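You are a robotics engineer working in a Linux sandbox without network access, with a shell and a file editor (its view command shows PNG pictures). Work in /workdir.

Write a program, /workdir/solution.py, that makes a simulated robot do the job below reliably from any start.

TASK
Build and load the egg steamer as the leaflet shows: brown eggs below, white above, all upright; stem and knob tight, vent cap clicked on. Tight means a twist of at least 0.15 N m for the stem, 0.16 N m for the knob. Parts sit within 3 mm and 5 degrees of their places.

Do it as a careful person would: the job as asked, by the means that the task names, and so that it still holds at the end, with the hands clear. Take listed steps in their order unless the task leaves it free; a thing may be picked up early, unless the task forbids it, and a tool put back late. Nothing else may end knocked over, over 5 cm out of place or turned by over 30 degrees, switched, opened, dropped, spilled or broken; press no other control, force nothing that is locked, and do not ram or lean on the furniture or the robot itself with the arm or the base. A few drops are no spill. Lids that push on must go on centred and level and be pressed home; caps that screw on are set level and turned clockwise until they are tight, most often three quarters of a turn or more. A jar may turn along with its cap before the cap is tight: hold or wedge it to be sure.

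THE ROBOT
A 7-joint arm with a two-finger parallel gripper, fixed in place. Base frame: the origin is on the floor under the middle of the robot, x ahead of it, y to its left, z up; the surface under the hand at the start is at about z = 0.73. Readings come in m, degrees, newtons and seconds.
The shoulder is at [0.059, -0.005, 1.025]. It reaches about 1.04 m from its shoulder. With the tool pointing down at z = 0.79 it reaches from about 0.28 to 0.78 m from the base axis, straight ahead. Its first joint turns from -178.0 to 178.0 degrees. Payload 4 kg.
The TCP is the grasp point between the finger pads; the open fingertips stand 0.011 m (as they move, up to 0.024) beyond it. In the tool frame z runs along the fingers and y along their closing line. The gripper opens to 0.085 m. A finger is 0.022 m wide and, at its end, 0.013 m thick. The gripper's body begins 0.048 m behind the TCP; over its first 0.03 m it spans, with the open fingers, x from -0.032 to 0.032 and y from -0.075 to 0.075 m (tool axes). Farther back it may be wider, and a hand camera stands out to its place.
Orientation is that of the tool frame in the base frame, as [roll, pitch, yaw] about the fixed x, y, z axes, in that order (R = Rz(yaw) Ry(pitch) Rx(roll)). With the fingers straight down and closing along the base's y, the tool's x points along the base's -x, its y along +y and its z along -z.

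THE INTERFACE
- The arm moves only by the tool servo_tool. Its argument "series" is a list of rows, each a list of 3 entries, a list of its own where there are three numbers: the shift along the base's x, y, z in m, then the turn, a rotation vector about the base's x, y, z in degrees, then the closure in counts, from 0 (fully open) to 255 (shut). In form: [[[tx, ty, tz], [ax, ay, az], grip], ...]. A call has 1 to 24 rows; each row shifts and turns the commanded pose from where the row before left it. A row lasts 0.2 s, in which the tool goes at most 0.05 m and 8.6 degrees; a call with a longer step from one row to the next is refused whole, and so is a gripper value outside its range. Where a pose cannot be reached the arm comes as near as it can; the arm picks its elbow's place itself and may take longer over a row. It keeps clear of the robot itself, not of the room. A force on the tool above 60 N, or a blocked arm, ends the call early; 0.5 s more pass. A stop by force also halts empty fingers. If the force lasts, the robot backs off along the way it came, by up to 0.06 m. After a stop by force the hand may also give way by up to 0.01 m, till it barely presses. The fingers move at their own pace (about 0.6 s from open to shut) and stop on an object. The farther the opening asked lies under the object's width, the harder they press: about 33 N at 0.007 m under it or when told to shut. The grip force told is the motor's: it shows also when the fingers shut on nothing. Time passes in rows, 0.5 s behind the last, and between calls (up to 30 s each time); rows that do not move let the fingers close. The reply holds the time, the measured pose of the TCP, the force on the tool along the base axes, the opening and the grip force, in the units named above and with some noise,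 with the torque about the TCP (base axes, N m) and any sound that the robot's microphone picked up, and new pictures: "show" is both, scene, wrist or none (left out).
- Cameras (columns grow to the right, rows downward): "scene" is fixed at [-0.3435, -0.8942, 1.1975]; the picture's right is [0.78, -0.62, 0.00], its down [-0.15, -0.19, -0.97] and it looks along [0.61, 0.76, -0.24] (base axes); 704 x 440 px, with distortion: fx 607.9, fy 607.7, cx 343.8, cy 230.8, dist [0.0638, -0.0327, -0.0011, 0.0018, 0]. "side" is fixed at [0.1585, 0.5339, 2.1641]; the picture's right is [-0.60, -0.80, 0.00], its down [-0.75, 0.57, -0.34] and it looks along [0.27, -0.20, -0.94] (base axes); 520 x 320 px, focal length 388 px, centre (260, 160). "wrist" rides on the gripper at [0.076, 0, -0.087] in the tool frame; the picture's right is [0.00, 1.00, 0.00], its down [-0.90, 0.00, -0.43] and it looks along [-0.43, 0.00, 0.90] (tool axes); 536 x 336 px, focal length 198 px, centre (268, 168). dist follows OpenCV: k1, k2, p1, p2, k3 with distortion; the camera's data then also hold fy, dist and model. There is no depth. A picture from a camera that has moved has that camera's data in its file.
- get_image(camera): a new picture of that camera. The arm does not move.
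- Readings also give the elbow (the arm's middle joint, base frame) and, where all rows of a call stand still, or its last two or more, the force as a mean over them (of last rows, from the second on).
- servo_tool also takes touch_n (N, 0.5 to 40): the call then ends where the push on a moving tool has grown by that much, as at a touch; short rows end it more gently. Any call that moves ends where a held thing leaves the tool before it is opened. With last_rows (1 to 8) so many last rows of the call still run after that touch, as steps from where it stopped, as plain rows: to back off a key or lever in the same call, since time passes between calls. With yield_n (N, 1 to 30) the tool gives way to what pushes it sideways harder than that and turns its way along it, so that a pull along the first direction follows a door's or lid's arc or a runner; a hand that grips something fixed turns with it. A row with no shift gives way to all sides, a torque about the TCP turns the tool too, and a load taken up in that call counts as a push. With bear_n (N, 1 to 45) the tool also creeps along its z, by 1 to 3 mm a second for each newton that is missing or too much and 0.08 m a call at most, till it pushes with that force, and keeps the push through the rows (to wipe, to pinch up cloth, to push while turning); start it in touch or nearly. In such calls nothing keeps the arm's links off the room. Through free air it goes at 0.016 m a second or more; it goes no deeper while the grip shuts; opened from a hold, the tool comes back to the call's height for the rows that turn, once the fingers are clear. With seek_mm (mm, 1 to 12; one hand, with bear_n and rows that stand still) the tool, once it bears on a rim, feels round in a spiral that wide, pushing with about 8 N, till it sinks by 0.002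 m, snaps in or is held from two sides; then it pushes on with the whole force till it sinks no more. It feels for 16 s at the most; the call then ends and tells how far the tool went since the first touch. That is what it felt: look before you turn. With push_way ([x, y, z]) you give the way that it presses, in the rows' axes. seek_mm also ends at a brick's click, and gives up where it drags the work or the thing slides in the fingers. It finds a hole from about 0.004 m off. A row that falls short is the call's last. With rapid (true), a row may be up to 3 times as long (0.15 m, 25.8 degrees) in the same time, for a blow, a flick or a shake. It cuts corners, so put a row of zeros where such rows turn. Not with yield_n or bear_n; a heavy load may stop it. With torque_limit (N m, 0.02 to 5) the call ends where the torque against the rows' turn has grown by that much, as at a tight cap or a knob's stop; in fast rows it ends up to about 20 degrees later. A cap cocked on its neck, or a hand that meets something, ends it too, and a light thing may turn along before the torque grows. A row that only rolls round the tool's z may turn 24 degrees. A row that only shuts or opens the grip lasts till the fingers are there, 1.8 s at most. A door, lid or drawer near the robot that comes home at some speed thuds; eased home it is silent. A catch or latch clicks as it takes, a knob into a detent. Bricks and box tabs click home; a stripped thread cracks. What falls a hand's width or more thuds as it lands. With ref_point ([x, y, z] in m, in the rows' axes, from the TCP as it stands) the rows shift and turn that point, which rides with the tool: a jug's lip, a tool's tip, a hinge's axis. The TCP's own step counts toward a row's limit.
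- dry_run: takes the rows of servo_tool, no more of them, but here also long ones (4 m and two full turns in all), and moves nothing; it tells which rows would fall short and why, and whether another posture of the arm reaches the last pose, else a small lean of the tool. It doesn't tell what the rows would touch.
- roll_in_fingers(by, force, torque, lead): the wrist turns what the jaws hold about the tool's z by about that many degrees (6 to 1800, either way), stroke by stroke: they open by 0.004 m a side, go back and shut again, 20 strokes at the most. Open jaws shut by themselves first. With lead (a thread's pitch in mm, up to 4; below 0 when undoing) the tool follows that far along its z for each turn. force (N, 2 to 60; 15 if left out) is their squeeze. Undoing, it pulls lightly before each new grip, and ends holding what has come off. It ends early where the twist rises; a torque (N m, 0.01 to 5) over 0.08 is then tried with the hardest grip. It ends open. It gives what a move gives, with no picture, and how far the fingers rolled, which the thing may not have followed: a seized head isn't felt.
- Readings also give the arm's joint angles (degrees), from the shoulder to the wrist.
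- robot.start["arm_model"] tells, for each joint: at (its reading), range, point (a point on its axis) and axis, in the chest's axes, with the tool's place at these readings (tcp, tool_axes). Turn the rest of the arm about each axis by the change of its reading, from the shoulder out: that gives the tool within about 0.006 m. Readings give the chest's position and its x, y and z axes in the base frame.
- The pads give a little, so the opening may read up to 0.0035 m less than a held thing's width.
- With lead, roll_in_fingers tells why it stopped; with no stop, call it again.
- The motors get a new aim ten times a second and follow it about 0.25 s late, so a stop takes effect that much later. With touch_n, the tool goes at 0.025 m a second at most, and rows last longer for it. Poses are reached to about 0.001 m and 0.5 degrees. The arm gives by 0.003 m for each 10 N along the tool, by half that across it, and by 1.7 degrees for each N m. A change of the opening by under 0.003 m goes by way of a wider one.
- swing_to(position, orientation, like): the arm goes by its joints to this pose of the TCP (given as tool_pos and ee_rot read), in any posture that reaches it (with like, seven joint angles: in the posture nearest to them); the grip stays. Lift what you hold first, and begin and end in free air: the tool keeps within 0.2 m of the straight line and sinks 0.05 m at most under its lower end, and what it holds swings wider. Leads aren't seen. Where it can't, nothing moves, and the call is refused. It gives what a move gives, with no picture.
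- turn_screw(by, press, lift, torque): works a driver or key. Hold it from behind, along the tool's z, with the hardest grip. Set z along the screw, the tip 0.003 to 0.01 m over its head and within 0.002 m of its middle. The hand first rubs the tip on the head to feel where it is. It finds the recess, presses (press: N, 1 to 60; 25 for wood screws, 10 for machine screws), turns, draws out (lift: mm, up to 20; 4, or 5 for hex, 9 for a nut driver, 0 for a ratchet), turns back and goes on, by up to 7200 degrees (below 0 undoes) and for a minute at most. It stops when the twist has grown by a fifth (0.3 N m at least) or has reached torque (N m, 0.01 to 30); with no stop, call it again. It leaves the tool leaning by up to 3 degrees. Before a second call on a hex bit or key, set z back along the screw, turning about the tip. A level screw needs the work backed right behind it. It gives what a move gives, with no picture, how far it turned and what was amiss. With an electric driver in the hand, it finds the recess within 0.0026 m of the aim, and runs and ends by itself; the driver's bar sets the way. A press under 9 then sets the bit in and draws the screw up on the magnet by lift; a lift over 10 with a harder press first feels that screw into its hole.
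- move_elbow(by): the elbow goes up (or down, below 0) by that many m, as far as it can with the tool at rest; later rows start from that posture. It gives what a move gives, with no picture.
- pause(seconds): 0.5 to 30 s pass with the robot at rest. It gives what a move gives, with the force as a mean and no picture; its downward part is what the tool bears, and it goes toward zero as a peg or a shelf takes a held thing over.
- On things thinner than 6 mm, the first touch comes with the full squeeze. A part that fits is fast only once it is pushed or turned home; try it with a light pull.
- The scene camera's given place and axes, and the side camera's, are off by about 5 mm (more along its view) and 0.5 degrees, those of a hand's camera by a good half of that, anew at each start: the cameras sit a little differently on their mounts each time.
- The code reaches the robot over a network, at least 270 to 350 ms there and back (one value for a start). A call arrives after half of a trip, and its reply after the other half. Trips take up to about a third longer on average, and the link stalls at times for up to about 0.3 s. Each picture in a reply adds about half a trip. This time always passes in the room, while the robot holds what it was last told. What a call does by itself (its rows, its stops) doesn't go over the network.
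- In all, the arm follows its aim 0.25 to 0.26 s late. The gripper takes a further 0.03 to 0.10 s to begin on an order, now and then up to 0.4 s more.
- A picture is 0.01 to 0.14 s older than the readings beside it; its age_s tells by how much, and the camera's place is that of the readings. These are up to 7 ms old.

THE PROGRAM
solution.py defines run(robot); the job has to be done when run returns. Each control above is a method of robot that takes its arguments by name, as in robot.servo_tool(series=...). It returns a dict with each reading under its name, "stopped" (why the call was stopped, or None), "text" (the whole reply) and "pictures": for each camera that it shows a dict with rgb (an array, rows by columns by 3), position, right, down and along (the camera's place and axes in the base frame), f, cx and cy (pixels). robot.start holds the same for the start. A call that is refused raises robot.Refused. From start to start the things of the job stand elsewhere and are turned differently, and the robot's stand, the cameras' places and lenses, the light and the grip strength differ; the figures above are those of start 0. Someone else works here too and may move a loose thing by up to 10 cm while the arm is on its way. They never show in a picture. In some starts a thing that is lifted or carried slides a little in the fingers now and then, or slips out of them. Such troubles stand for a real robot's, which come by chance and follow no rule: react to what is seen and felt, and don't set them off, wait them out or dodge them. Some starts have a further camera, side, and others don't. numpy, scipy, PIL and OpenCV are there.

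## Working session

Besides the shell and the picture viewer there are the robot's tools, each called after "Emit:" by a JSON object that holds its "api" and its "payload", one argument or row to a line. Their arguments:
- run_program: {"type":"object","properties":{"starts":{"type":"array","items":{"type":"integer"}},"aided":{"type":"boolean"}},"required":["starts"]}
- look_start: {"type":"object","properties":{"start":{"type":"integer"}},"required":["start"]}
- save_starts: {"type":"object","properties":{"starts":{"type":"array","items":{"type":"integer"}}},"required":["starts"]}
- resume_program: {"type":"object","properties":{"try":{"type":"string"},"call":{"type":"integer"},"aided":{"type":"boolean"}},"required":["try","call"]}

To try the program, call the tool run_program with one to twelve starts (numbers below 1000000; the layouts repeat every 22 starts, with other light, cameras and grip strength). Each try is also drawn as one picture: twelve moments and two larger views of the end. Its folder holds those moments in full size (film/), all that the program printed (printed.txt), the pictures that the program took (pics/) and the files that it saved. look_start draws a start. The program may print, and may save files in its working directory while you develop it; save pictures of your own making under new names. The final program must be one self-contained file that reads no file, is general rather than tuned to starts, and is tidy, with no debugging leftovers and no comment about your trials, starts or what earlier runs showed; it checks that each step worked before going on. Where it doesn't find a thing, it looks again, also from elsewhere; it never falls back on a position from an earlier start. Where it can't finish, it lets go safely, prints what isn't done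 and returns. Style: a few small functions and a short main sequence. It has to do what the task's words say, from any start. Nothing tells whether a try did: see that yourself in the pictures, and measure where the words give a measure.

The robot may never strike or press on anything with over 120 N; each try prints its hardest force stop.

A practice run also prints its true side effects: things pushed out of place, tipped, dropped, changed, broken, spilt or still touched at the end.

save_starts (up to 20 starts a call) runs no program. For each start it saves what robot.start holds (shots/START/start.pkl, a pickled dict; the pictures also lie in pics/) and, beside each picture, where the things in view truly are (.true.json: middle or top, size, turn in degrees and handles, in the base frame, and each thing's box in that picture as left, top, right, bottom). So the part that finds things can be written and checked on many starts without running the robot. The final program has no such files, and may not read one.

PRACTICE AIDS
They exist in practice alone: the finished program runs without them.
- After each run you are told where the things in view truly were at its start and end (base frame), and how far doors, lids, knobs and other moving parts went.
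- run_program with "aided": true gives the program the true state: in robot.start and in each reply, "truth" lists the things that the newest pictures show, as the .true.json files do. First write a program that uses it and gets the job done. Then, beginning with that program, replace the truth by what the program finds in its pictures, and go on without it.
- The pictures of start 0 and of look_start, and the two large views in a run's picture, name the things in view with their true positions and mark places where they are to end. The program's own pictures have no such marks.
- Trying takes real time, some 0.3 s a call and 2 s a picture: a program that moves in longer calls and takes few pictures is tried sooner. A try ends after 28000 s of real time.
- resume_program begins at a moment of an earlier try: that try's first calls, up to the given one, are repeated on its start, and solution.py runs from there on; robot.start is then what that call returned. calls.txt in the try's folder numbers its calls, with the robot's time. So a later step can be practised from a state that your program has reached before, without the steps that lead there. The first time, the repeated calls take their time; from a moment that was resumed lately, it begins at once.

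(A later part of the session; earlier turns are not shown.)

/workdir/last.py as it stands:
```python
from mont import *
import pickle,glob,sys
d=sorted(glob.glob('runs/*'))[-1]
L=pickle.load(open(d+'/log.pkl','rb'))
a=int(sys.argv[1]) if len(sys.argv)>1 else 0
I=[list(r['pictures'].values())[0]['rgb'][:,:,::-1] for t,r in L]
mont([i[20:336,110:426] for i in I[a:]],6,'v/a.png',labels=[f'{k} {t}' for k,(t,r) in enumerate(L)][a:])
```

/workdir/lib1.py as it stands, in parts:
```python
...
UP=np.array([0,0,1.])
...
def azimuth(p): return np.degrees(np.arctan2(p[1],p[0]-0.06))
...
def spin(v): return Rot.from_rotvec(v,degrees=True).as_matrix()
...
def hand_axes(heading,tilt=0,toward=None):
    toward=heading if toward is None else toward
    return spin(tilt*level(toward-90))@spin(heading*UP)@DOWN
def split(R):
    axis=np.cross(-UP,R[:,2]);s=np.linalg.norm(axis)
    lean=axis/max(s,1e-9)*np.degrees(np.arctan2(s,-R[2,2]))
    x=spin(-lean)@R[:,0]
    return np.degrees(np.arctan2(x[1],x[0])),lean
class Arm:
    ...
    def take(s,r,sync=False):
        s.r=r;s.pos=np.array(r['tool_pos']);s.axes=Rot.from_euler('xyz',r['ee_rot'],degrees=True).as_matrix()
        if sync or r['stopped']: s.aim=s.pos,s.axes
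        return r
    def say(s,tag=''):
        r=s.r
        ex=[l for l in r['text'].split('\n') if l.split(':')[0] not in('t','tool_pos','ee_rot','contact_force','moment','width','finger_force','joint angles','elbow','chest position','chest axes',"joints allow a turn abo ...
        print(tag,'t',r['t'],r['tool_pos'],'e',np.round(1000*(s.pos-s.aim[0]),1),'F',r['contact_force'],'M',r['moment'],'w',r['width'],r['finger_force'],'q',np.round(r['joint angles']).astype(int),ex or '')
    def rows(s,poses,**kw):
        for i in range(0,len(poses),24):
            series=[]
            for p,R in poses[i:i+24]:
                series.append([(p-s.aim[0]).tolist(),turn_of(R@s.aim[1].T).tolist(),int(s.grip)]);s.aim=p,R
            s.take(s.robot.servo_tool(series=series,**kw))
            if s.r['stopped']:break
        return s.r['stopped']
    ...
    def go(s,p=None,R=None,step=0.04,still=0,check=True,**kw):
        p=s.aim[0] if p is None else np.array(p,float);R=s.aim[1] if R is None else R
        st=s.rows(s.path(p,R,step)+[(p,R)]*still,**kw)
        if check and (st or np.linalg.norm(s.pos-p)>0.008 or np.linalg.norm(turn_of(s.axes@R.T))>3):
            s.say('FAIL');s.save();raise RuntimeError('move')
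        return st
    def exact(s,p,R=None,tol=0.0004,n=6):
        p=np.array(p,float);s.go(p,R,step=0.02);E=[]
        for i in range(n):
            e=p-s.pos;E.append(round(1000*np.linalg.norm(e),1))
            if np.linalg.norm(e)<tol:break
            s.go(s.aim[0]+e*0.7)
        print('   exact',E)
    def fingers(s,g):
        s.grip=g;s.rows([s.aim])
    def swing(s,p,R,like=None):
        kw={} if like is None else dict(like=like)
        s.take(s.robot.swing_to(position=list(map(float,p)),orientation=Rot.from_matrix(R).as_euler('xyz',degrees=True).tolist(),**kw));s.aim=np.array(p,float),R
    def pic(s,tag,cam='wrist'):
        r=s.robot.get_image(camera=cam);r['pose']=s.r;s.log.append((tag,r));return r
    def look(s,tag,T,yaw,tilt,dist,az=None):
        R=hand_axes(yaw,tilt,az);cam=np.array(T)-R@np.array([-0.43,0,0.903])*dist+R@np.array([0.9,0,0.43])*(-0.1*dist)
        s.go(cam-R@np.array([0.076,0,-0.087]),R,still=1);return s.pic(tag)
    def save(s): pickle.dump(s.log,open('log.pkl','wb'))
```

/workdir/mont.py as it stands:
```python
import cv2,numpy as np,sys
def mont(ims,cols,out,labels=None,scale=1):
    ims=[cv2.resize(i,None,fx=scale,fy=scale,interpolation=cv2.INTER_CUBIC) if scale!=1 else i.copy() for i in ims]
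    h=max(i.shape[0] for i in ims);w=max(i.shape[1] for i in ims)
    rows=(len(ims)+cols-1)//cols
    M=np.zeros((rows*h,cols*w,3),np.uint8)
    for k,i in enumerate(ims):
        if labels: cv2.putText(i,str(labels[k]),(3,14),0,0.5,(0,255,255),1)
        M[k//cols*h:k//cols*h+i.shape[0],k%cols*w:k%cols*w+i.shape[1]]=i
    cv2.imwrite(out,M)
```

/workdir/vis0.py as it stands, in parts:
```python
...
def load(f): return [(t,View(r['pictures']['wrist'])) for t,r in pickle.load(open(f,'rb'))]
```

```bash
cd /workdir
cat lib1.py > solution.py; cat >> solution.py <<'E'
def tr(r,*names): print('   ',[(t['name'],t['centre'],t['yaw'],t['tilt']) for t in r['truth'] if t['name'] in names and abs(t['centre'][1]-0.13)<0.1])
def roll(a,deg,step,**kw):
    n=int(np.ceil(abs(deg)/step));p,R=a.aim
    lead=kw.pop('lead',0)
    st=a.rows([(p-UP*lead*k*deg/n/360,spin(-UP*deg*k/n)@R) for k in range(1,n+1)],**kw)
    return st
def cnt(w): return int(np.clip((0.0853-w)/0.000334,0,255))
def run(robot):
    a=Arm(robot)
    a.grip=255;T0=time.time();p0=a.pos.copy();az=azimuth(p0)
    back=az+140
    for i in range(5):
        a.fingers(cnt(0.032));roll(a,-back,24);a.say('back')
        a.fingers(cnt(0.020));a.say('shut')
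        st=roll(a,280,24 if i<3 else 12,torque_limit=0.08,lead=0.001);a.say('roll');back=280
        tr(a.pic('roll'),'stem','egg rack','steamer pan');print(time.time()-T0)
        if st:break
    a.fingers(255);a.take(a.r,True)
    a.rows([a.aim]*4,bear_n=12);a.say('bear');a.take(a.r,True)
    for i in range(12):
        roll(a,2,2);M=a.r['moment'][2];r=a.pic('t')
        print(round(split(a.axes)[0],1),M,a.r['contact_force'][2],a.r['text'].count('crack'),[t['yaw'] for t in r['truth'] if t['name'] in ('stem','steamer pan','egg rack')])
    a.save()
E
```

```text
(no output)
```

Emit:
{"api": "resume_program", "payload": {
  "try": "006_start18",
  "call": 78,
  "aided": true
}}

```text
start 18: the program ran to its end; ended at 175 s after 46 calls; force stops 0; side effects: es stem is still touched; picture: runs/008_start18/film.png
truly, at the start (base frame, m): steamer pan middle [0.488, 0.13, 0.757], turned -90.0 degrees; egg rack middle [0.711, 0.463, 0.741], turned -90.0 degrees; egg rack middle [0.663, 0.265, 0.741], turned -90.0 degrees; large egg middle [0.586, 0.56, 0.758], turned -96.0 degrees; large egg middle [0.483, 0.577, 0.758], turned -20.0 degrees; large egg middle [0.362, 0.478, 0.758], turned -172.0 degrees; large egg middle [0.365, 0.296, 0.758], turned 15.0 degrees; large egg middle [0.398, 0.58, 0.758], turned 105.0 degrees; large egg middle [0.498, 0.435, 0.765], turned -88.0 degrees; large egg middle [0.5, 0.372, 0.765], turned -88.0 degrees; large egg middle [0.503, 0.309, 0.765], turned -88.0 degrees; steamer dome middle [0.608, -0.118, 0.81], turned -89.0 degrees; stem middle [0.361, 0.102, 0.769], turned 94.0 degrees; knob middle [0.562, -0.249, 0.74], turned -10.0 degrees; vent cap middle [0.472, -0.142, 0.737], turned -37.0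 degrees; leaflet middle [0.891, 0.071, 0.863], turned -90.0 degrees
truly, at the end (base frame, m): steamer pan middle [0.486, 0.13, 0.757], turned -96.0 degrees; egg rack middle [0.711, 0.463, 0.741], turned -90.0 degrees; egg rack middle [0.486, 0.13, 0.761], turned -98.0 degrees; large egg middle [0.586, 0.56, 0.758], turned -96.0 degrees; large egg middle [0.483, 0.577, 0.758], turned -20.0 degrees; large egg middle [0.362, 0.478, 0.758], turned -172.0 degrees; large egg middle [0.365, 0.296, 0.758], turned 15.0 degrees; large egg middle [0.398, 0.58, 0.758], turned 105.0 degrees; large egg middle [0.498, 0.435, 0.765], turned -88.0 degrees; large egg middle [0.5, 0.372, 0.765], turned -88.0 degrees; large egg middle [0.503, 0.309, 0.765], turned -88.0 degrees; steamer dome middle [0.608, -0.118, 0.81], turned -89.0 degrees; stem middle [0.486, 0.13, 0.811], turned 71.0 degrees; knob middle [0.562, -0.249, 0.74], turned -10.0 degrees; vent cap middle [0.472, -0.142, 0.737], turned -37.0 degrees; egg holder middle [0.467, 0.402, 0.74], turned -88.0 degrees
 w 0.0222 7.5 q [-20  55 -65 103  58  62  91] ['mean force: [0.89, -0.55, 0.17]']
roll t 127.9 [0.4865, 0.1312, 0.8177] e [-0.5  0.2  0.1] F [-1.0, -1.0, -0.2] M [0.0, -0.01, -0.04] w 0.0222 6.4 q [ 55  50  63 106 -53  59 -93] 
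    [('steamer pan', [0.486, 0.13, 0.757], -92.0, 0), ('egg rack', [0.485, 0.13, 0.761], -92.0, 0), ('stem', [0.486, 0.13, 0.813], -99.0, 0)]
41.94381618499756
back t 134.1 [0.488, 0.131, 0.8173] e [ 1.   0.  -0.3] F [-0.5, 0.2, 0.8] M [0.04, 0.01, -0.01] w 0.0324 0.0 q [-21  56 -66 103  58  62  90] 
shut t 135.3 [0.4868, 0.1297, 0.8173] e [-0.2 -1.3 -0.3] F [-1.1, -2.4, -0.2] M [0.04, -0.02, -0.04] w 0.0217 8.7 q [-21  56 -66 103  58  62  90] ['mean force: [-0.78, -1.06, 0.11]']
roll t 139.7 [0.487, 0.1316, 0.8166] e [ 0.   0.6 -0.3] F [-2.3, 1.9, 0.4] M [-0.01, 0.01, -0.02] w 0.0217 6.9 q [ 56  51  64 106 -54  60 -92] 
    [('steamer pan', [0.487, 0.131, 0.757], -95.0, 0), ('egg rack', [0.486, 0.131, 0.761], -95.0, 0), ('stem', [0.487, 0.131, 0.812], -19.0, 0)]
67.08959341049194
back t 145.9 [0.4875, 0.1304, 0.8157] e [ 0.5 -0.6 -1.2] F [-0.8, -0.7, -0.1] M [0.09, 0.0, 0.01] w 0.0325 0.0 q [-20  54 -63 103  56  60  92] 
shut t 147.3 [0.4875, 0.1307, 0.8161] e [ 0.5 -0.3 -0.8] F [0.0, -1.4, 0.0] M [-0.02, 0.03, 0.02] w 0.0221 8.5 q [-19  54 -62 103  56  60  92] ['mean force: [-0.35, 0.02, -0.03]']
roll t 152.8 [0.4863, 0.1311, 0.8158] e [0. 0. 0.] F [-0.9, 0.0, 0.3] M [-0.04, -0.01, -0.06] w 0.0215 8.7 q [  20   36    4  105   -4   40 -113] ['stopped in row 24: the torque grew by the amount asked; the commanded pose is now the measured one']
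    [('steamer pan', [0.486, 0.13, 0.757], -96.0, 0), ('egg rack', [0.485, 0.13, 0.761], -96.0, 0), ('stem', [0.486, 0.13, 0.811], 88.0, 0)]
93.94579482078552
bear t 156.7 [0.4863, 0.1311, 0.8158] e [0. 0. 0.] F [-3.5, -0.4, 11.6] M [-0.07, 0.12, 0.04] w 0.0215 30.4 q [  19   36    4  105   -3   40 -113] ['mean force: [-3.16, -1.08, 11.21]']
-101.1 0.08 12.7 0 [-96.0, -90.0, -96.0, 87.0]
-103.2 0.09 11.9 0 [-96.0, -90.0, -96.0, 85.0]
-105.2 0.12 11.2 0 [-96.0, -90.0, -96.0, 83.0]
-107.0 0.13 10.5 0 [-96.0, -90.0, -96.0, 81.0]
-108.9 0.16 12.4 0 [-96.0, -90.0, -97.0, 79.0]
-110.7 0.27 12.6 0 [-96.0, -90.0, -97.0, 78.0]
-112.7 0.29 12.1 0 [-96.0, -90.0, -97.0, 76.0]
-114.7 0.25 12.4 0 [-96.0, -90.0, -97.0, 75.0]
-116.6 0.33 10.8 0 [-96.0, -90.0, -97.0, 74.0]
-118.5 0.29 10.6 0 [-96.0, -90.0, -97.0, 73.0]
-120.7 0.34 10.5 0 [-96.0, -90.0, -97.0, 72.0]
-122.3 0.32 9.3 0 [-96.0, -90.0, -98.0, 72.0]
```

```bash
cd /workdir; head -c 2500 runs/008*/printed.txt
```

```text
back t 108.8 [0.4871, 0.1307, 0.8202] e [ 0.1 -0.3  1. ] F [0.1, -0.5, -0.5] M [0.01, -0.03, 0.01] w 0.0325 0.0 q [-18  51 -58 103  51  57  95] 
shut t 110.8 [0.4872, 0.1307, 0.8202] e [ 0.2 -0.3  1. ] F [-0.3, -0.5, -0.1] M [-0.01, -0.01, -0.01] w 0.0216 6.9 q [-18  51 -58 103  51  57  95] ['mean force: [-0.24, 0.0, 0.04]']
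roll t 115.3 [0.4863, 0.1318, 0.8188] e [-0.7  0.8  0.4] F [-2.9, -1.2, 0.0] M [-0.06, 0.1, 0.01] w 0.0216 6.4 q [ 55  50  63 106 -52  60 -93] 
    [('steamer pan', [0.486, 0.132, 0.757], -91.0, 0), ('egg rack', [0.486, 0.132, 0.761], -91.0, 0), ('stem', [0.486, 0.132, 0.814], 176.0, 0)]
19.65955138206482
back t 121.7 [0.4889, 0.1312, 0.8194] e [1.9 0.2 1. ] F [-0.9, 0.3, 0.3] M [-0.03, -0.04, -0.03] w 0.0319 0.1 q [-21  56 -66 103  58  62  91] 
shut t 123.5 [0.4886, 0.1311, 0.8194] e [1.6 0.1 1. ] F [2.7, -1.0, -0.3] M [0.0, -0.06, 0.03] w 0.0222 7.5 q [-20  55 -65 103  58  62  91] ['mean force: [0.89, -0.55, 0.17]']
roll t 127.9 [0.4865, 0.1312, 0.8177] e [-0.5  0.2  0.1] F [-1.0, -1.0, -0.2] M [0.0, -0.01, -0.04] w 0.0222 6.4 q [ 55  50  63 106 -53  59 -93] 
    [('steamer pan', [0.486, 0.13, 0.757], -92.0, 0), ('egg rack', [0.485, 0.13, 0.761], -92.0, 0), ('stem', [0.486, 0.13, 0.813], -99.0, 0)]
41.94381618499756
back t 134.1 [0.488, 0.131, 0.8173] e [ 1.   0.  -0.3] F [-0.5, 0.2, 0.8] M [0.04, 0.01, -0.01] w 0.0324 0.0 q [-21  56 -66 103  58  62  90] 
shut t 135.3 [0.4868, 0.1297, 0.8173] e [-0.2 -1.3 -0.3] F [-1.1, -2.4, -0.2] M [0.04, -0.02, -0.04] w 0.0217 8.7 q [-21  56 -66 103  58  62  90] ['mean force: [-0.78, -1.06, 0.11]']
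roll t 139.7 [0.487, 0.1316, 0.8166] e [ 0.   0.6 -0.3] F [-2.3, 1.9, 0.4] M [-0.01, 0.01, -0.02] w 0.0217 6.9 q [ 56  51  64 106 -54  60 -92] 
    [('steamer pan', [0.487, 0.131, 0.757], -95.0, 0), ('egg rack', [0.486, 0.131, 0.761], -95.0, 0), ('stem', [0.487, 0.131, 0.812], -19.0, 0)]
67.08959341049194
back t 145.9 [0.4875, 0.1304, 0.8157] e [ 0.5 -0.6 -1.2] F [-0.8, -0.7, -0.1] M [0.09, 0.0, 0.01] w 0.0325 0.0 q [-20  54 -63 103  56  60  92] 
shut t 147.3 [0.4875, 0.1307, 0.8161] e [ 0.5 -0.3 -0.8] F [0.0, -1.4, 0.0] M [-0.02, 0.03, 0.02] w 0.0221 8.5 q [-19  54 -62 103  56  60  92] ['mean force: [-0.35, 0.02, -0.03]']
roll t 152.8 [0.4863, 0.1311, 0.8158] e [0. 0. 0.] F [-0.9, 0.0, 0.3] M [-0.04, -0.01, -0.06] w 0.0215 8.7 q [  20   36    4  105   -4   40 -113] ['stopped in row 24: the torque grew by the amount asked; the commanded pose is now the measured one']
    [('steamer pan', [0.486, 0.13, 0
```

```bash
cd /workdir
cat lib1.py > solution.py; cat >> solution.py <<'E'
def tr(r,*names): print('   ',[(t['name'],t['centre'],t['yaw'],t['tilt']) for t in r['truth'] if t['name'] in names])
def cnt(w): return int(np.clip((0.0853-w)/0.000334,0,255))
def run(robot):
    a=Arm(robot)
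    a.swing([0.5,-0.05,1.05],hand_axes(0),[-5,30,0,80,0,70,5])
    D=np.array([0.608,-0.118,0.73]);P=np.array([0.48765,0.13046,0.73]);C=np.array([0.472,-0.142,0.73])
    for yaw,tilt,dist in [(0,0,0.17),(90,-25,0.17),(-90,-25,0.17),(180-30,-35,0.2)]:
        a.look('dome',D+[0,0,0.15],yaw,tilt,dist)
    a.go(D+[0,0,0.24],hand_axes(0));a.go(D+[0,0,0.19]);a.go(D+[0,0,0.160],step=0.01,still=1);a.pic('atdome')
    a.fingers(255);a.say('shut');a.go(D+[0,0,0.23],step=0.02,still=4);a.say('lifted');a.pic('held')
    a.go(P+[0,0,0.23],still=1);a.pic('over');a.go(P+[0,0,0.202],step=0.01,still=1);a.pic('over')
    a.go(P+[0,0,0.17],step=0.003,touch_n=4,check=False);a.say('touch');tr(a.pic('touch'),'steamer dome','steamer pan')
    a.fingers(0);a.go(P+[0,0,0.26]);r=a.pic('on');tr(r,'steamer dome','steamer pan')
    top=[t for t in r['truth'] if t['name']=='steamer dome'][0]['foot_top_z'][1]
    a.look('on',P+[0,0,0.17],90,-30,0.17);a.look('on',P+[0,0,0.17],-90,-30,0.17)
    a.go(C+[0,0,0.27],hand_axes(0));a.go(C+[0,0,0.05]);a.go(C+[0,0,0.026],step=0.01,still=1);a.pic('atcap');a.fingers(255);a.say('cap')
    a.go(C+[0,0,0.25]);a.pic('cap');a.go([P[0],P[1],top+0.05]);a.exact([P[0],P[1],top+0.03],n=2);a.pic('cap')
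    a.go(a.aim[0]-[0,0,0.02],step=0.002,touch_n=3,check=False);a.say('touch');tr(a.pic('touch'),'steamer dome','vent cap')
    for f in (6,10,15,20,25,30):
        a.rows([a.aim]*5,bear_n=f);a.say(f);a.take(a.r,True)
        if 'click' in a.r['text']:break
    tr(a.pic('touch'),'steamer dome','vent cap')
    a.go(a.aim[0]+[0,0,0.012],step=0.002,still=3);a.say('pull');tr(a.pic('touch'),'steamer dome','vent cap')
    a.go(a.aim[0]-[0,0,0.02],step=0.002,touch_n=3,check=False)
    a.fingers(0);a.go(a.aim[0]+[0,0,0.08]);a.look('on',P+[0,0,0.18],90,-30,0.17)
    a.go([0.45,0.3,1.05],hand_axes(0))
    # egg squeeze
    E=np.array([0.5,0.372,0.765]);a.grip=cnt(0.06);a.go(E+[0,0,0.08]);a.go(E+[0,0,0.006],step=0.01,still=1);a.pic('ategg')
    for w in (0.042,0.040,0.038,0.036,0.0):
        a.fingers(cnt(w));a.say(w)
    a.go(E+[0,0,0.05],step=0.02,still=3);a.say('up');a.pic('egg')
    a.go(E+[0,0,0.0],step=0.002,touch_n=2,check=False);a.say('down');a.fingers(cnt(0.06));a.go(E+[0,0,0.08]);tr(a.pic('egg'),'large egg')
    a.save()
E
```

```text
(no output)
```

Emit:
{"api": "run_program", "payload": {
  "starts": [18],
  "aided": true
}}

```text
start 18: the program crashed; ended at 107 s after 54 calls; force stops 0; side effects: es dome is still touched; es vent is still touched; picture: runs/009_start18/film.png
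truly, at the start (base frame, m): steamer pan middle [0.488, 0.13, 0.757], turned -90.0 degrees; egg rack middle [0.711, 0.463, 0.741], turned -90.0 degrees; egg rack middle [0.663, 0.265, 0.741], turned -90.0 degrees; large egg middle [0.586, 0.56, 0.758], turned -96.0 degrees; large egg middle [0.483, 0.577, 0.758], turned -20.0 degrees; large egg middle [0.362, 0.478, 0.758], turned -172.0 degrees; large egg middle [0.365, 0.296, 0.758], turned 15.0 degrees; large egg middle [0.398, 0.58, 0.758], turned 105.0 degrees; large egg middle [0.498, 0.435, 0.765], turned -88.0 degrees; large egg middle [0.5, 0.372, 0.765], turned -88.0 degrees; large egg middle [0.503, 0.309, 0.765], turned -88.0 degrees; steamer dome middle [0.608, -0.118, 0.81], turned -89.0 degrees; stem middle [0.361, 0.102, 0.769], turned 94.0 degrees; knob middle [0.562, -0.249, 0.74], turned -10.0 degrees; vent cap middle [0.472, -0.142, 0.737], turned -37.0 degrees; leaflet middle [0.891, 0.071, 0.863], turned -90.0 degrees
truly, at the end (base frame, m): steamer pan middle [0.488, 0.13, 0.757], turned -90.0 degrees; egg rack middle [0.711, 0.463, 0.741], turned -90.0 degrees; egg rack middle [0.663, 0.265, 0.741], turned -90.0 degrees; large egg middle [0.586, 0.56, 0.758], turned -96.0 degrees; large egg middle [0.483, 0.577, 0.758], turned -20.0 degrees; large egg middle [0.362, 0.478, 0.758], turned -172.0 degrees; large egg middle [0.365, 0.296, 0.758], turned 15.0 degrees; large egg middle [0.398, 0.58, 0.758], turned 105.0 degrees; large egg middle [0.498, 0.435, 0.765], turned -88.0 degrees; large egg middle [0.5, 0.372, 0.765], turned -88.0 degrees; large egg middle [0.503, 0.309, 0.765], turned -88.0 degrees; steamer dome middle [0.489, 0.13, 0.832], turned -89.0 degrees; stem middle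 [0.361, 0.102, 0.769], turned 94.0 degrees; knob middle [0.562, -0.249, 0.74], turned -10.0 degrees; vent cap middle [0.488, 0.13, 0.917], turned -36.0 degrees; egg holder middle [0.467, 0.402, 0.74], turned -88.0 degrees
0.03, -0.02, 0.02] w 0.0296 32.9 q [-21  42  -2 109   3  29  16] ['mean force: [0.17, -0.03, 1.34]']
   exact [np.float64(1.4), np.float64(1.1)]
touch t 92.1 [0.4883, 0.1302, 0.9271] e [0. 0. 0.] F [-0.6, -0.6, 1.0] M [0.0, 0.01, -0.03] w 0.0296 32.0 q [ 11  26  -8  97   4  58 -21] ["stopped in row 11: the force on the tool changed by as much as was asked; the commanded pose now lies on the row's line, as far along as the tool got"]
    [('steamer dome', [0.489, 0.13, 0.832], -89.0, 0), ('vent cap', [0.488, 0.13, 0.917], -36.0, 0)]
6 t 94.5 [0.4883, 0.1304, 0.9271] e [0.  0.2 0. ] F [-1.5, 0.1, 5.6] M [0.0, 0.03, 0.02] w 0.0296 33.0 q [ 11  26  -8  97   4  58 -21] ['mean force: [-1.27, -0.3, 5.6]']
10 t 96.3 [0.4883, 0.1304, 0.927] e [ 0.   0.  -0.1] F [-3.1, -1.2, 10.8] M [-0.01, 0.13, -0.02] w 0.0296 32.9 q [ 11  26  -8  97   4  57 -21] ['mean force: [-2.28, -1.04, 9.39]']
15 t 98.2 [0.4883, 0.1304, 0.927] e [0. 0. 0.] F [-3.4, -1.4, 15.0] M [-0.01, 0.11, 0.01] w 0.0296 33.4 q [ 11  26  -8  97   4  57 -21] ['mean force: [-3.92, -1.81, 14.5]']
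20 t 100.0 [0.4883, 0.1304, 0.9269] e [ 0.   0.  -0.1] F [-5.0, -1.4, 19.2] M [-0.02, 0.11, 0.01] w 0.0296 33.2 q [ 11  26  -8  97   4  57 -21] ['mean force: [-5.13, -1.9, 18.83]']
25 t 101.9 [0.4883, 0.1304, 0.9268] e [ 0.   0.  -0.1] F [-7.7, -3.3, 25.4] M [-0.03, 0.16, 0.03] w 0.0296 32.6 q [ 11  26  -8  97   4  57 -21] ['mean force: [-7.07, -2.41, 24.42]']
30 t 103.7 [0.4884, 0.1305, 0.9269] e [0.1 0.1 0.1] F [-7.7, -2.8, 29.8] M [-0.08, 0.15, 0.01] w 0.0296 33.4 q [ 11  26  -8  97   5  57 -21] ['mean force: [-7.85, -2.87, 29.17]']
    [('steamer dome', [0.489, 0.13, 0.832], -89.0, 0), ('vent cap', [0.488, 0.13, 0.916], -36.0, 1)]
FAIL t 107.0 [0.4884, 0.1305, 0.927] e [  0.    0.  -11.9] F [-0.3, -0.3, 7.8] M [0.05, -0.03, 0.01] w 0.0296 32.5 q [ 11  26  -8  97   5  57 -21] ['mean force: [0.13, -0.14, 7.71]']
Traceback (most recent call last):
  File "solution.py", line 92, in run
    a.go(a.aim[0]+[0,0,0.012],step=0.002,still=3);a.say('pull');tr(a.pic('touch'),'steamer dome','vent cap')
    ~~~~^^^^^^^^^^^^^^^^^^^^^^^^^^^^^^^^^^^^^^^^^
  File "solution.py", line 50, in go
    s.say('FAIL');s.save();raise RuntimeError('move')
                           ^^^^^^^^^^^^^^^^^^^^^^^^^^
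RuntimeError: move
```

```bash
cd /workdir; python3 last.py; head -c 2600 runs/009*/printed.txt
```

```text
shut t 43.0 [0.6072, -0.1187, 0.8918] e [-0.8 -0.7  1.8] F [-0.1, 0.0, 0.2] M [0.34, 0.04, 0.08] w 0.0314 32.7 q [-15  42  -5  75   4  64  10] ['mean force: [-0.2, -0.25, 0.15]']
lifted t 45.4 [0.6085, -0.1181, 0.9611] e [ 0.5 -0.1  1.1] F [-0.5, -0.5, -2.6] M [-0.03, 0.0, -0.01] w 0.0314 32.6 q [-15  38  -5  68   3  74  10] ['mean force: [0.15, -0.13, -2.42]']
touch t 54.2 [0.4873, 0.1301, 0.914] e [0. 0. 0.] F [0.4, 0.0, -2.1] M [0.02, -0.03, 0.0] w 0.0314 32.6 q [ 10  27  -9  98   5  56 -22] ["stopped in row 10: the force on the tool changed by as much as was asked; the commanded pose now lies on the row's line, as far along as the tool got"]
    [('steamer pan', [0.488, 0.13, 0.757], -90.0, 0), ('steamer dome', [0.489, 0.13, 0.832], -89.0, 0)]
    [('steamer pan', [0.488, 0.13, 0.757], -90.0, 0), ('steamer dome', [0.489, 0.13, 0.832], -89.0, 0)]
cap t 79.9 [0.4725, -0.1421, 0.7538] e [ 0.5 -0.1 -2.2] F [1.2, -0.1, 2.1] M [0.03, -0.02, 0.02] w 0.0296 32.9 q [-21  42  -2 109   3  29  16] ['mean force: [0.17, -0.03, 1.34]']
   exact [np.float64(1.4), np.float64(1.1)]
touch t 92.1 [0.4883, 0.1302, 0.9271] e [0. 0. 0.] F [-0.6, -0.6, 1.0] M [0.0, 0.01, -0.03] w 0.0296 32.0 q [ 11  26  -8  97   4  58 -21] ["stopped in row 11: the force on the tool changed by as much as was asked; the commanded pose now lies on the row's line, as far along as the tool got"]
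    [('steamer dome', [0.489, 0.13, 0.832], -89.0, 0), ('vent cap', [0.488, 0.13, 0.917], -36.0, 0)]
6 t 94.5 [0.4883, 0.1304, 0.9271] e [0.  0.2 0. ] F [-1.5, 0.1, 5.6] M [0.0, 0.03, 0.02] w 0.0296 33.0 q [ 11  26  -8  97   4  58 -21] ['mean force: [-1.27, -0.3, 5.6]']
10 t 96.3 [0.4883, 0.1304, 0.927] e [ 0.   0.  -0.1] F [-3.1, -1.2, 10.8] M [-0.01, 0.13, -0.02] w 0.0296 32.9 q [ 11  26  -8  97   4  57 -21] ['mean force: [-2.28, -1.04, 9.39]']
15 t 98.2 [0.4883, 0.1304, 0.927] e [0. 0. 0.] F [-3.4, -1.4, 15.0] M [-0.01, 0.11, 0.01] w 0.0296 33.4 q [ 11  26  -8  97   4  57 -21] ['mean force: [-3.92, -1.81, 14.5]']
20 t 100.0 [0.4883, 0.1304, 0.9269] e [ 0.   0.  -0.1] F [-5.0, -1.4, 19.2] M [-0.02, 0.11, 0.01] w 0.0296 33.2 q [ 11  26  -8  97   4  57 -21] ['mean force: [-5.13, -1.9, 18.83]']
25 t 101.9 [0.4883, 0.1304, 0.9268] e [ 0.   0.  -0.1] F [-7.7, -3.3, 25.4] M [-0.03, 0.16, 0.03] w 0.0296 32.6 q [ 11  26  -8  97   4  57 -21] ['mean force: [-7.07, -2.41, 24.42]']
30 t 103.7 [0.4884, 0.1305, 0.9269] e [0.1 0.1 0.1] F [-7.7, -2.8, 29.8] M [-0.08, 0.15, 0.01] w 0.0296 33.4 q [ 11  26  -8  97   5  57 -21] ['mean force: [-7.85, -2.87, 29.17]']
    [('steamer dome', [0.489, 0.13, 0.832], -89.0, 0), ('
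```

View /workdir/v/a.png

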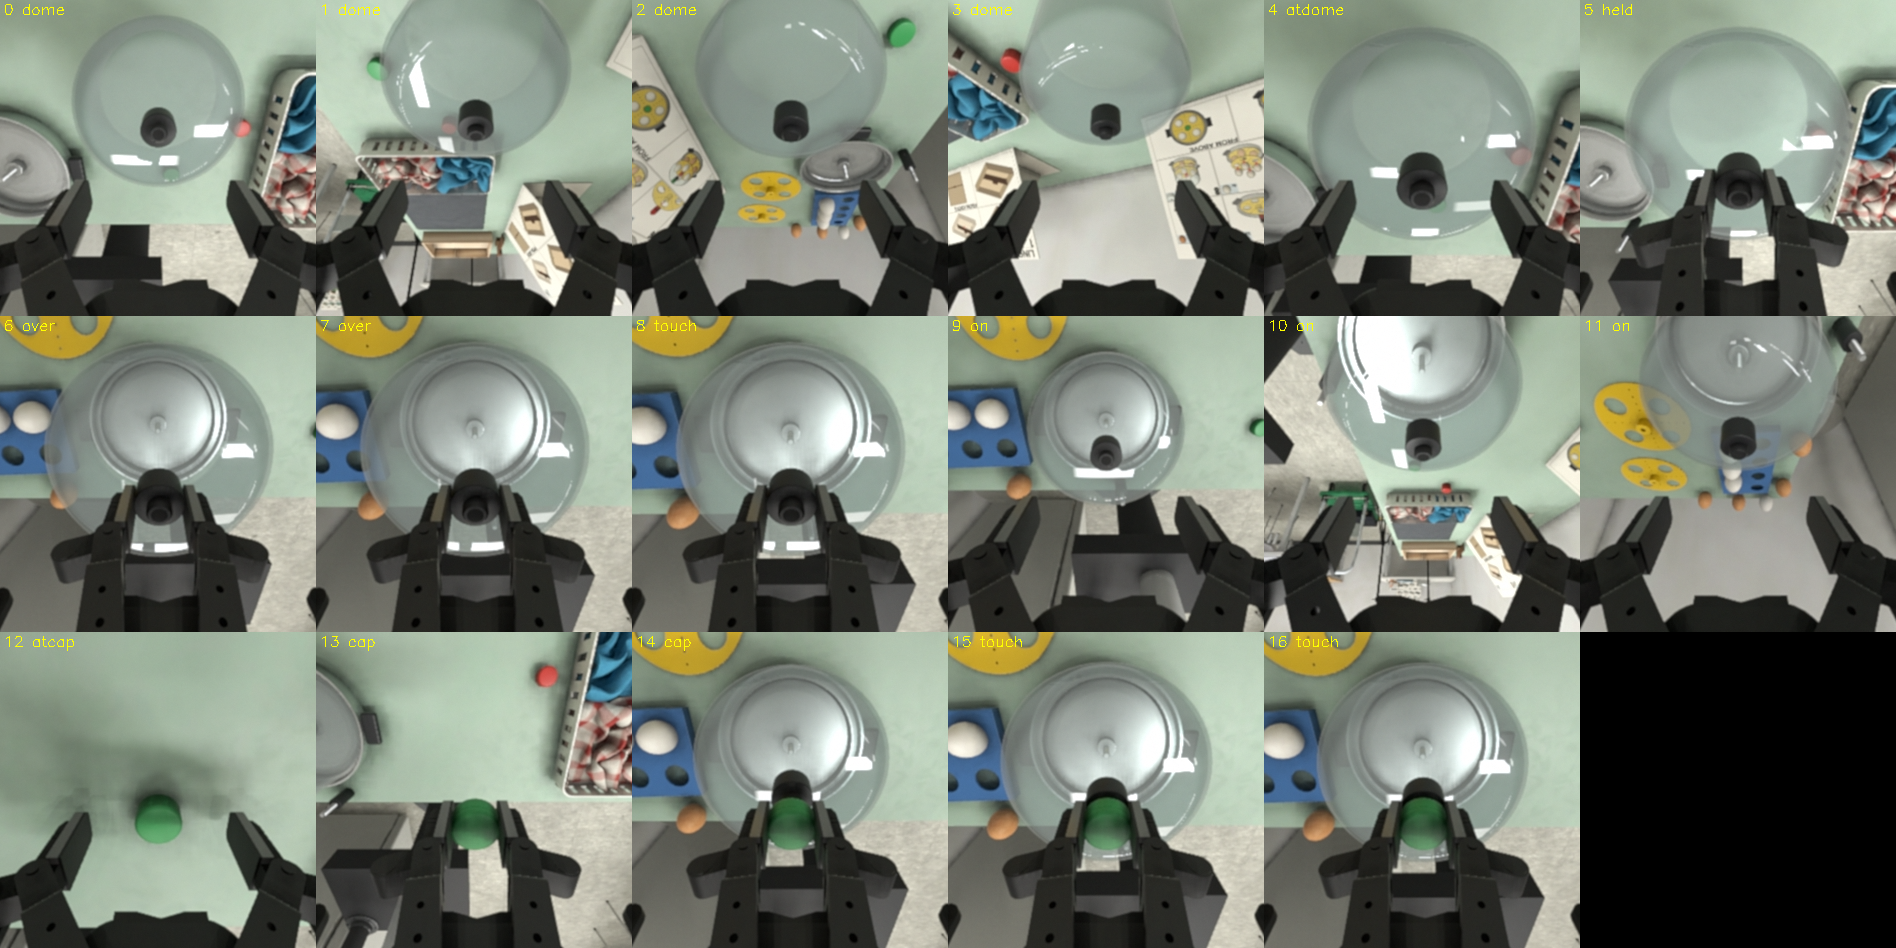

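```bash
cd /workdir
sed -n 28,40p runs/009*/calls.txt
cat lib1.py > solution.py; cat >> solution.py <<'E'
def tr(r,*names): print('   ',[(t['centre'],t['tilt']) for t in r['truth'] if t['name'] in names])
def cnt(w): return int(np.clip((0.0853-w)/0.000334,0,255))
def run(robot):
    robot.start=robot.pause(seconds=0.5);a=Arm(robot);a.say()
    P=np.array([0.4885,0.1302,0.73]);C=np.array([0.472,-0.142,0.73]);top=0.912
    a.go(a.pos+[0,0,0.05]);a.go(C+[0,0,0.27],hand_axes(0));a.grip=cnt(0.045);a.go(C+[0,0,0.05]);a.exact(C+[0,0,0.028],n=2);a.pic('atcap');a.fingers(255);a.say('cap');tr(a.pic('cap'),'vent cap')
    a.go(C+[0,0,0.25]);tr(a.pic('cap'),'vent cap');a.say();a.go([P[0],P[1],top+0.05]);a.exact([P[0],P[1],top+0.032],n=2);tr(a.pic('cap'),'vent cap');a.say()
    a.go(a.aim[0]-[0,0,0.02],step=0.002,touch_n=3,check=False);a.say('touch');tr(a.pic('touch'),'steamer dome','vent cap')
    for f in (8,14,20,28):
        a.rows([a.aim]*5,bear_n=f);a.say(f)
        if 'click' in a.r['text']:break
    tr(a.pic('touch'),'steamer dome','vent cap')
    a.fingers(cnt(0.05));a.go(a.aim[0]+[0,0,0.06],check=False);a.take(a.r,True);tr(a.pic('touch'),'steamer dome','vent cap')
    a.go([0.45,0.3,1.05],hand_axes(0))
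    E=np.array([0.5,0.372,0.765]);a.grip=cnt(0.06);a.go(E+[0,0,0.08]);a.exact(E+[0,0,0.006],n=2);a.pic('ategg')
    for w in (0.041,0.039,0.0):
        a.fingers(cnt(w));print(w,a.r['width'],a.r['finger_force'],a.r['text'][-60:])
    a.go(E+[0,0,0.05],step=0.02,still=3);a.say('up');a.pic('egg')
    a.go(E+[0,0,0.0],step=0.002,touch_n=2,check=False);a.say('down');a.fingers(cnt(0.06));a.go(E+[0,0,0.08]);tr(a.pic('egg'),'large egg')
    a.save()
E
```

```text
28 61.7 s servo_tool
29 62.1 s get_image
30 67.8 s servo_tool
31 69.7 s servo_tool
32 70.0 s get_image
33 73.8 s servo_tool
34 76.1 s servo_tool
35 77.8 s servo_tool
36 78.1 s get_image
37 79.9 s servo_tool
38 82.3 s servo_tool
39 82.7 s get_image
40 85.3 s servo_tool
```

Emit:
{"api": "resume_program", "payload": {
  "try": "009_start18",
  "call": 26,
  "aided": true
}}

```text
start 18: the program crashed; ended at 105 s after 31 calls; force stops 0; side effects: es egg5 is still touched; es egg7 is still touched; picture: runs/010_start18/film.png
truly, at the start (base frame, m): steamer pan middle [0.488, 0.13, 0.757], turned -90.0 degrees; egg rack middle [0.711, 0.463, 0.741], turned -90.0 degrees; egg rack middle [0.663, 0.265, 0.741], turned -90.0 degrees; large egg middle [0.586, 0.56, 0.758], turned -96.0 degrees; large egg middle [0.483, 0.577, 0.758], turned -20.0 degrees; large egg middle [0.362, 0.478, 0.758], turned -172.0 degrees; large egg middle [0.365, 0.296, 0.758], turned 15.0 degrees; large egg middle [0.398, 0.58, 0.758], turned 105.0 degrees; large egg middle [0.498, 0.435, 0.765], turned -88.0 degrees; large egg middle [0.5, 0.372, 0.765], turned -88.0 degrees; large egg middle [0.503, 0.309, 0.765], turned -88.0 degrees; steamer dome middle [0.608, -0.118, 0.81], turned -89.0 degrees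; stem middle [0.361, 0.102, 0.769], turned 94.0 degrees; knob middle [0.562, -0.249, 0.74], turned -10.0 degrees; vent cap middle [0.472, -0.142, 0.737], turned -37.0 degrees; leaflet middle [0.891, 0.071, 0.863], turned -90.0 degrees
truly, at the end (base frame, m): steamer pan middle [0.488, 0.13, 0.757], turned -90.0 degrees; egg rack middle [0.711, 0.463, 0.741], turned -90.0 degrees; egg rack middle [0.663, 0.265, 0.741], turned -90.0 degrees; large egg middle [0.586, 0.56, 0.758], turned -96.0 degrees; large egg middle [0.483, 0.577, 0.758], turned -20.0 degrees; large egg middle [0.362, 0.478, 0.758], turned -172.0 degrees; large egg middle [0.365, 0.296, 0.758], turned 15.0 degrees; large egg middle [0.398, 0.58, 0.758], turned 105.0 degrees; large egg middle [0.498, 0.434, 0.765], turned -88.0 degrees; large egg middle [0.5, 0.371, 0.765], turned -88.0 degrees; large egg middle [0.502, 0.308, 0.765], turned -88.0 degrees; steamer dome middle [0.489, 0.129, 0.832], turned -90.0 degrees; stem middle [0.361, 0.102, 0.769], turned 94.0 degrees; knob middle [0.562, -0.249, 0.74], turned -10.0 degrees; vent cap middle [0.489, 0.129, 0.913], turned -36.0 degrees; egg holder middle [0.467, 0.401, 0.74], turned -88.0 degrees
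-0.142, 0.738], 0)]
    [([0.473, -0.142, 0.967], 0)]
 t 73.9 [0.4726, -0.1417, 0.981] e [0.6 0.3 1. ] F [0.0, -0.5, 0.5] M [0.02, 0.05, 0.0] w 0.0295 32.5 q [-20  21  -2  93   1  66  18] 
   exact [np.float64(1.1), np.float64(1.0)]
    [([0.49, 0.131, 0.93], 0)]
 t 80.7 [0.4892, 0.1308, 0.944] e [ 1.8  1.6 -0.2] F [-0.7, 0.5, 0.8] M [0.01, -0.01, -0.01] w 0.0295 32.8 q [ 12  25  -7  95   4  61 -20] 
touch t 84.4 [0.4884, 0.1289, 0.9271] e [0. 0. 0.] F [-0.1, 0.1, 0.4] M [-0.02, -0.02, -0.02] w 0.0295 32.7 q [ 12  26  -7  97   4  58 -20] ["stopped in row 12: the force on the tool changed by as much as was asked; the commanded pose now lies on the row's line, as far along as the tool got"]
    [([0.489, 0.129, 0.832], 0), ([0.489, 0.129, 0.913], 0)]
8 t 86.6 [0.4886, 0.1291, 0.927] e [ 0.2  0.2 -0.1] F [-2.5, -0.1, 6.5] M [0.02, 0.06, -0.01] w 0.0295 32.8 q [ 12  26  -7  97   4  58 -20] ['mean force: [-2.06, -0.53, 7.26]']
14 t 88.5 [0.4886, 0.1291, 0.9269] e [ 0.2  0.2 -0.2] F [-4.0, -1.0, 12.1] M [-0.05, 0.11, 0.01] w 0.0295 32.5 q [ 12  26  -7  97   4  58 -20] ['mean force: [-3.37, -1.13, 12.82]']
20 t 90.3 [0.4886, 0.1291, 0.9269] e [ 0.2  0.2 -0.2] F [-5.1, -1.4, 18.8] M [-0.07, 0.16, -0.05] w 0.0295 33.5 q [ 12  26  -7  97   4  57 -20] ['mean force: [-5.24, -1.76, 18.99]']
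28 t 92.2 [0.4886, 0.1291, 0.9268] e [ 0.2  0.2 -0.3] F [-7.5, -2.4, 27.3] M [-0.06, 0.18, 0.01] w 0.0295 33.1 q [ 12  26  -7  97   4  57 -20] ['mean force: [-7.12, -2.45, 26.68]']
    [([0.489, 0.129, 0.832], 0), ([0.489, 0.129, 0.913], 0)]
    [([0.489, 0.129, 0.832], 0), ([0.489, 0.129, 0.913], 0)]
FAIL t 104.7 [0.5022, 0.3714, 0.7746] e [ 4.2 -1.5  7.2] F [1.9, -0.3, 7.2] M [-0.02, -0.01, 0.01] w 0.0593 0.0 q [ 36  53  -7  77   7  51 -45] 
Traceback (most recent call last):
  File "solution.py", line 84, in run
    E=np.array([0.5,0.372,0.765]);a.grip=cnt(0.06);a.go(E+[0,0,0.08]);a.exact(E+[0,0,0.006],n=2);a.pic('ategg')
                                                                      ~~~~~~~^^^^^^^^^^^^^^^^^^^
  File "solution.py", line 57, in exact
    s.go(s.aim[0]+e*0.7)
    ~~~~^^^^^^^^^^^^^^^^
  File "solution.py", line 50, in go
    s.say('FAIL');s.save();raise RuntimeError('move')
                           ^^^^^^^^^^^^^^^^^^^^^^^^^^
RuntimeError: move
```

```bash
cd /workdir; head -7 runs/010*/printed.txt; python3 -c "
from mont import *
import pickle,glob
L=pickle.load(open('runs/010_start18/log.pkl','rb'))
I=[r['pictures']['wrist']['rgb'][150:270,208:328,::-1] for t,r in L]
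mont(I[:6],6,'v/a.png',labels=[f'{t} {r[\"pose\"][\"tool_pos\"][2]}' for t,r in L],scale=2.6)
"
```

```text
 t 57.9 [0.4876, 0.1297, 0.9916] e [0. 0. 0.] F [-0.5, 0.6, -0.1] M [-0.01, 0.02, 0.01] w 0.0853 0.0 q [ 10  22 -10  90   4  68 -21] ['mean force: [-0.11, 0.13, -0.29]']
   exact [np.float64(2.3), np.float64(0.9)]
cap t 70.4 [0.4715, -0.1418, 0.7572] e [ 0.3  1.5 -1.8] F [-0.6, -0.4, -0.6] M [-0.02, 0.0, 0.01] w 0.0299 32.6 q [-20  42  -1 109   2  30  18] ['mean force: [-0.06, 0.12, -0.26]']
    [([0.472, -0.142, 0.738], 0)]
    [([0.473, -0.142, 0.967], 0)]
 t 73.9 [0.4726, -0.1417, 0.981] e [0.6 0.3 1. ] F [0.0, -0.5, 0.5] M [0.02, 0.05, 0.0] w 0.0295 32.5 q [-20  21  -2  93   1  66  18] 
   exact [np.float64(1.1), np.float64(1.0)]
```

View /workdir/v/a.png

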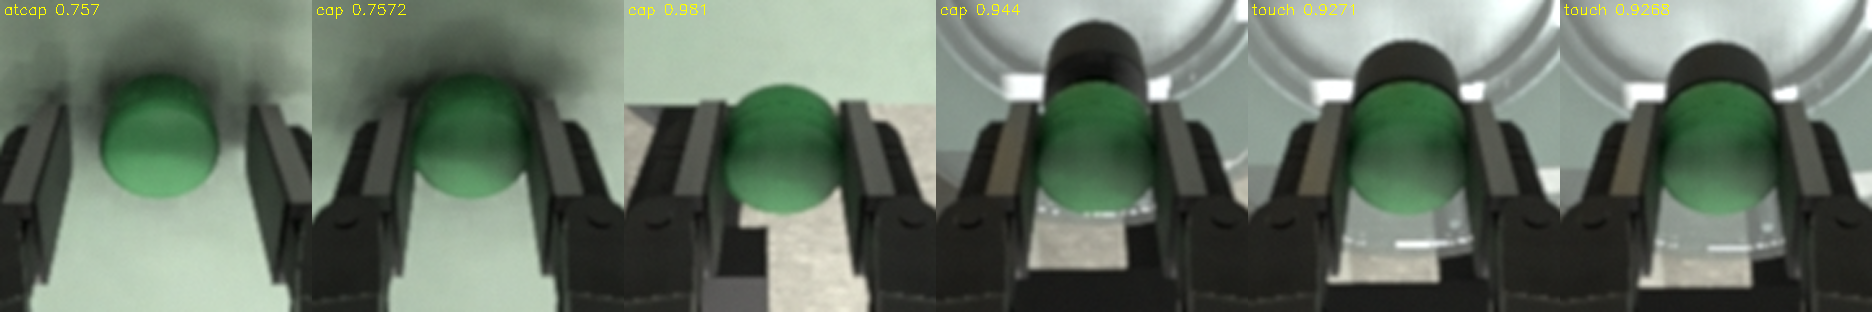

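```bash
cd /workdir; tail -14 runs/010*/calls.txt | tr '\n' ';'
cat lib1.py > solution.py; cat >> solution.py <<'E'
def tr(r,*names): print('   ',[(t['centre'],t['tilt']) for t in r['truth'] if t['name'] in names and (t['name']!='large egg' or abs(t['centre'][0]-0.5)+abs(t['centre'][1]-0.372)<0.04)])
def cnt(w): return int(np.clip((0.0853-w)/0.000334,0,255))
def run(robot):
    robot.start=robot.pause(seconds=0.5);a=Arm(robot);a.say()
    a.grip=255;a.go([0.4885,0.129,0.96]);a.exact([0.4885,0.129,0.95],n=1)
    a.go(a.aim[0]-[0,0,0.02],step=0.002,touch_n=3,check=False);a.say('touch')
    for f in (8,14,20,28,38):
        a.rows([a.aim]*5,bear_n=f);a.say(f)
        if 'click' in a.r['text']:break
    a.go(a.aim[0]+[0,0,0.08],check=False);a.take(a.r,True);tr(a.pic('touch'),'steamer dome','vent cap')
    a.go([0.45,0.3,1.05],hand_axes(45))
    E=np.array([0.5,0.372,0.765]);a.grip=cnt(0.058);a.go(E+[0,0,0.08]);a.exact(E+[0,0,0.006],n=2);a.pic('ategg')
    for w in (0.041,0.039,0.0):
        a.fingers(cnt(w));print(w,a.r['width'],a.r['finger_force'],a.r['text'][-30:])
    a.go(E+[0,0,0.05],step=0.02,still=3);a.say('up');tr(a.pic('egg'),'large egg')
    a.go(E+[0,0,0.0],step=0.002,touch_n=2,check=False);a.say('down');a.fingers(cnt(0.058));a.go(E+[0,0,0.08]);tr(a.pic('egg'),'large egg')
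    a.save()
E
```

```text
44 84.4 s servo_tool;45 84.7 s get_image;46 86.6 s servo_tool;47 88.5 s servo_tool;48 90.3 s servo_tool;49 92.2 s servo_tool;50 92.5 s get_image;51 94.4 s servo_tool;52 96.3 s servo_tool;53 96.7 s get_image;54 98.8 s servo_tool;55 101.8 s servo_tool;56 103.7 s servo_tool;57 104.7 s servo_tool;
```

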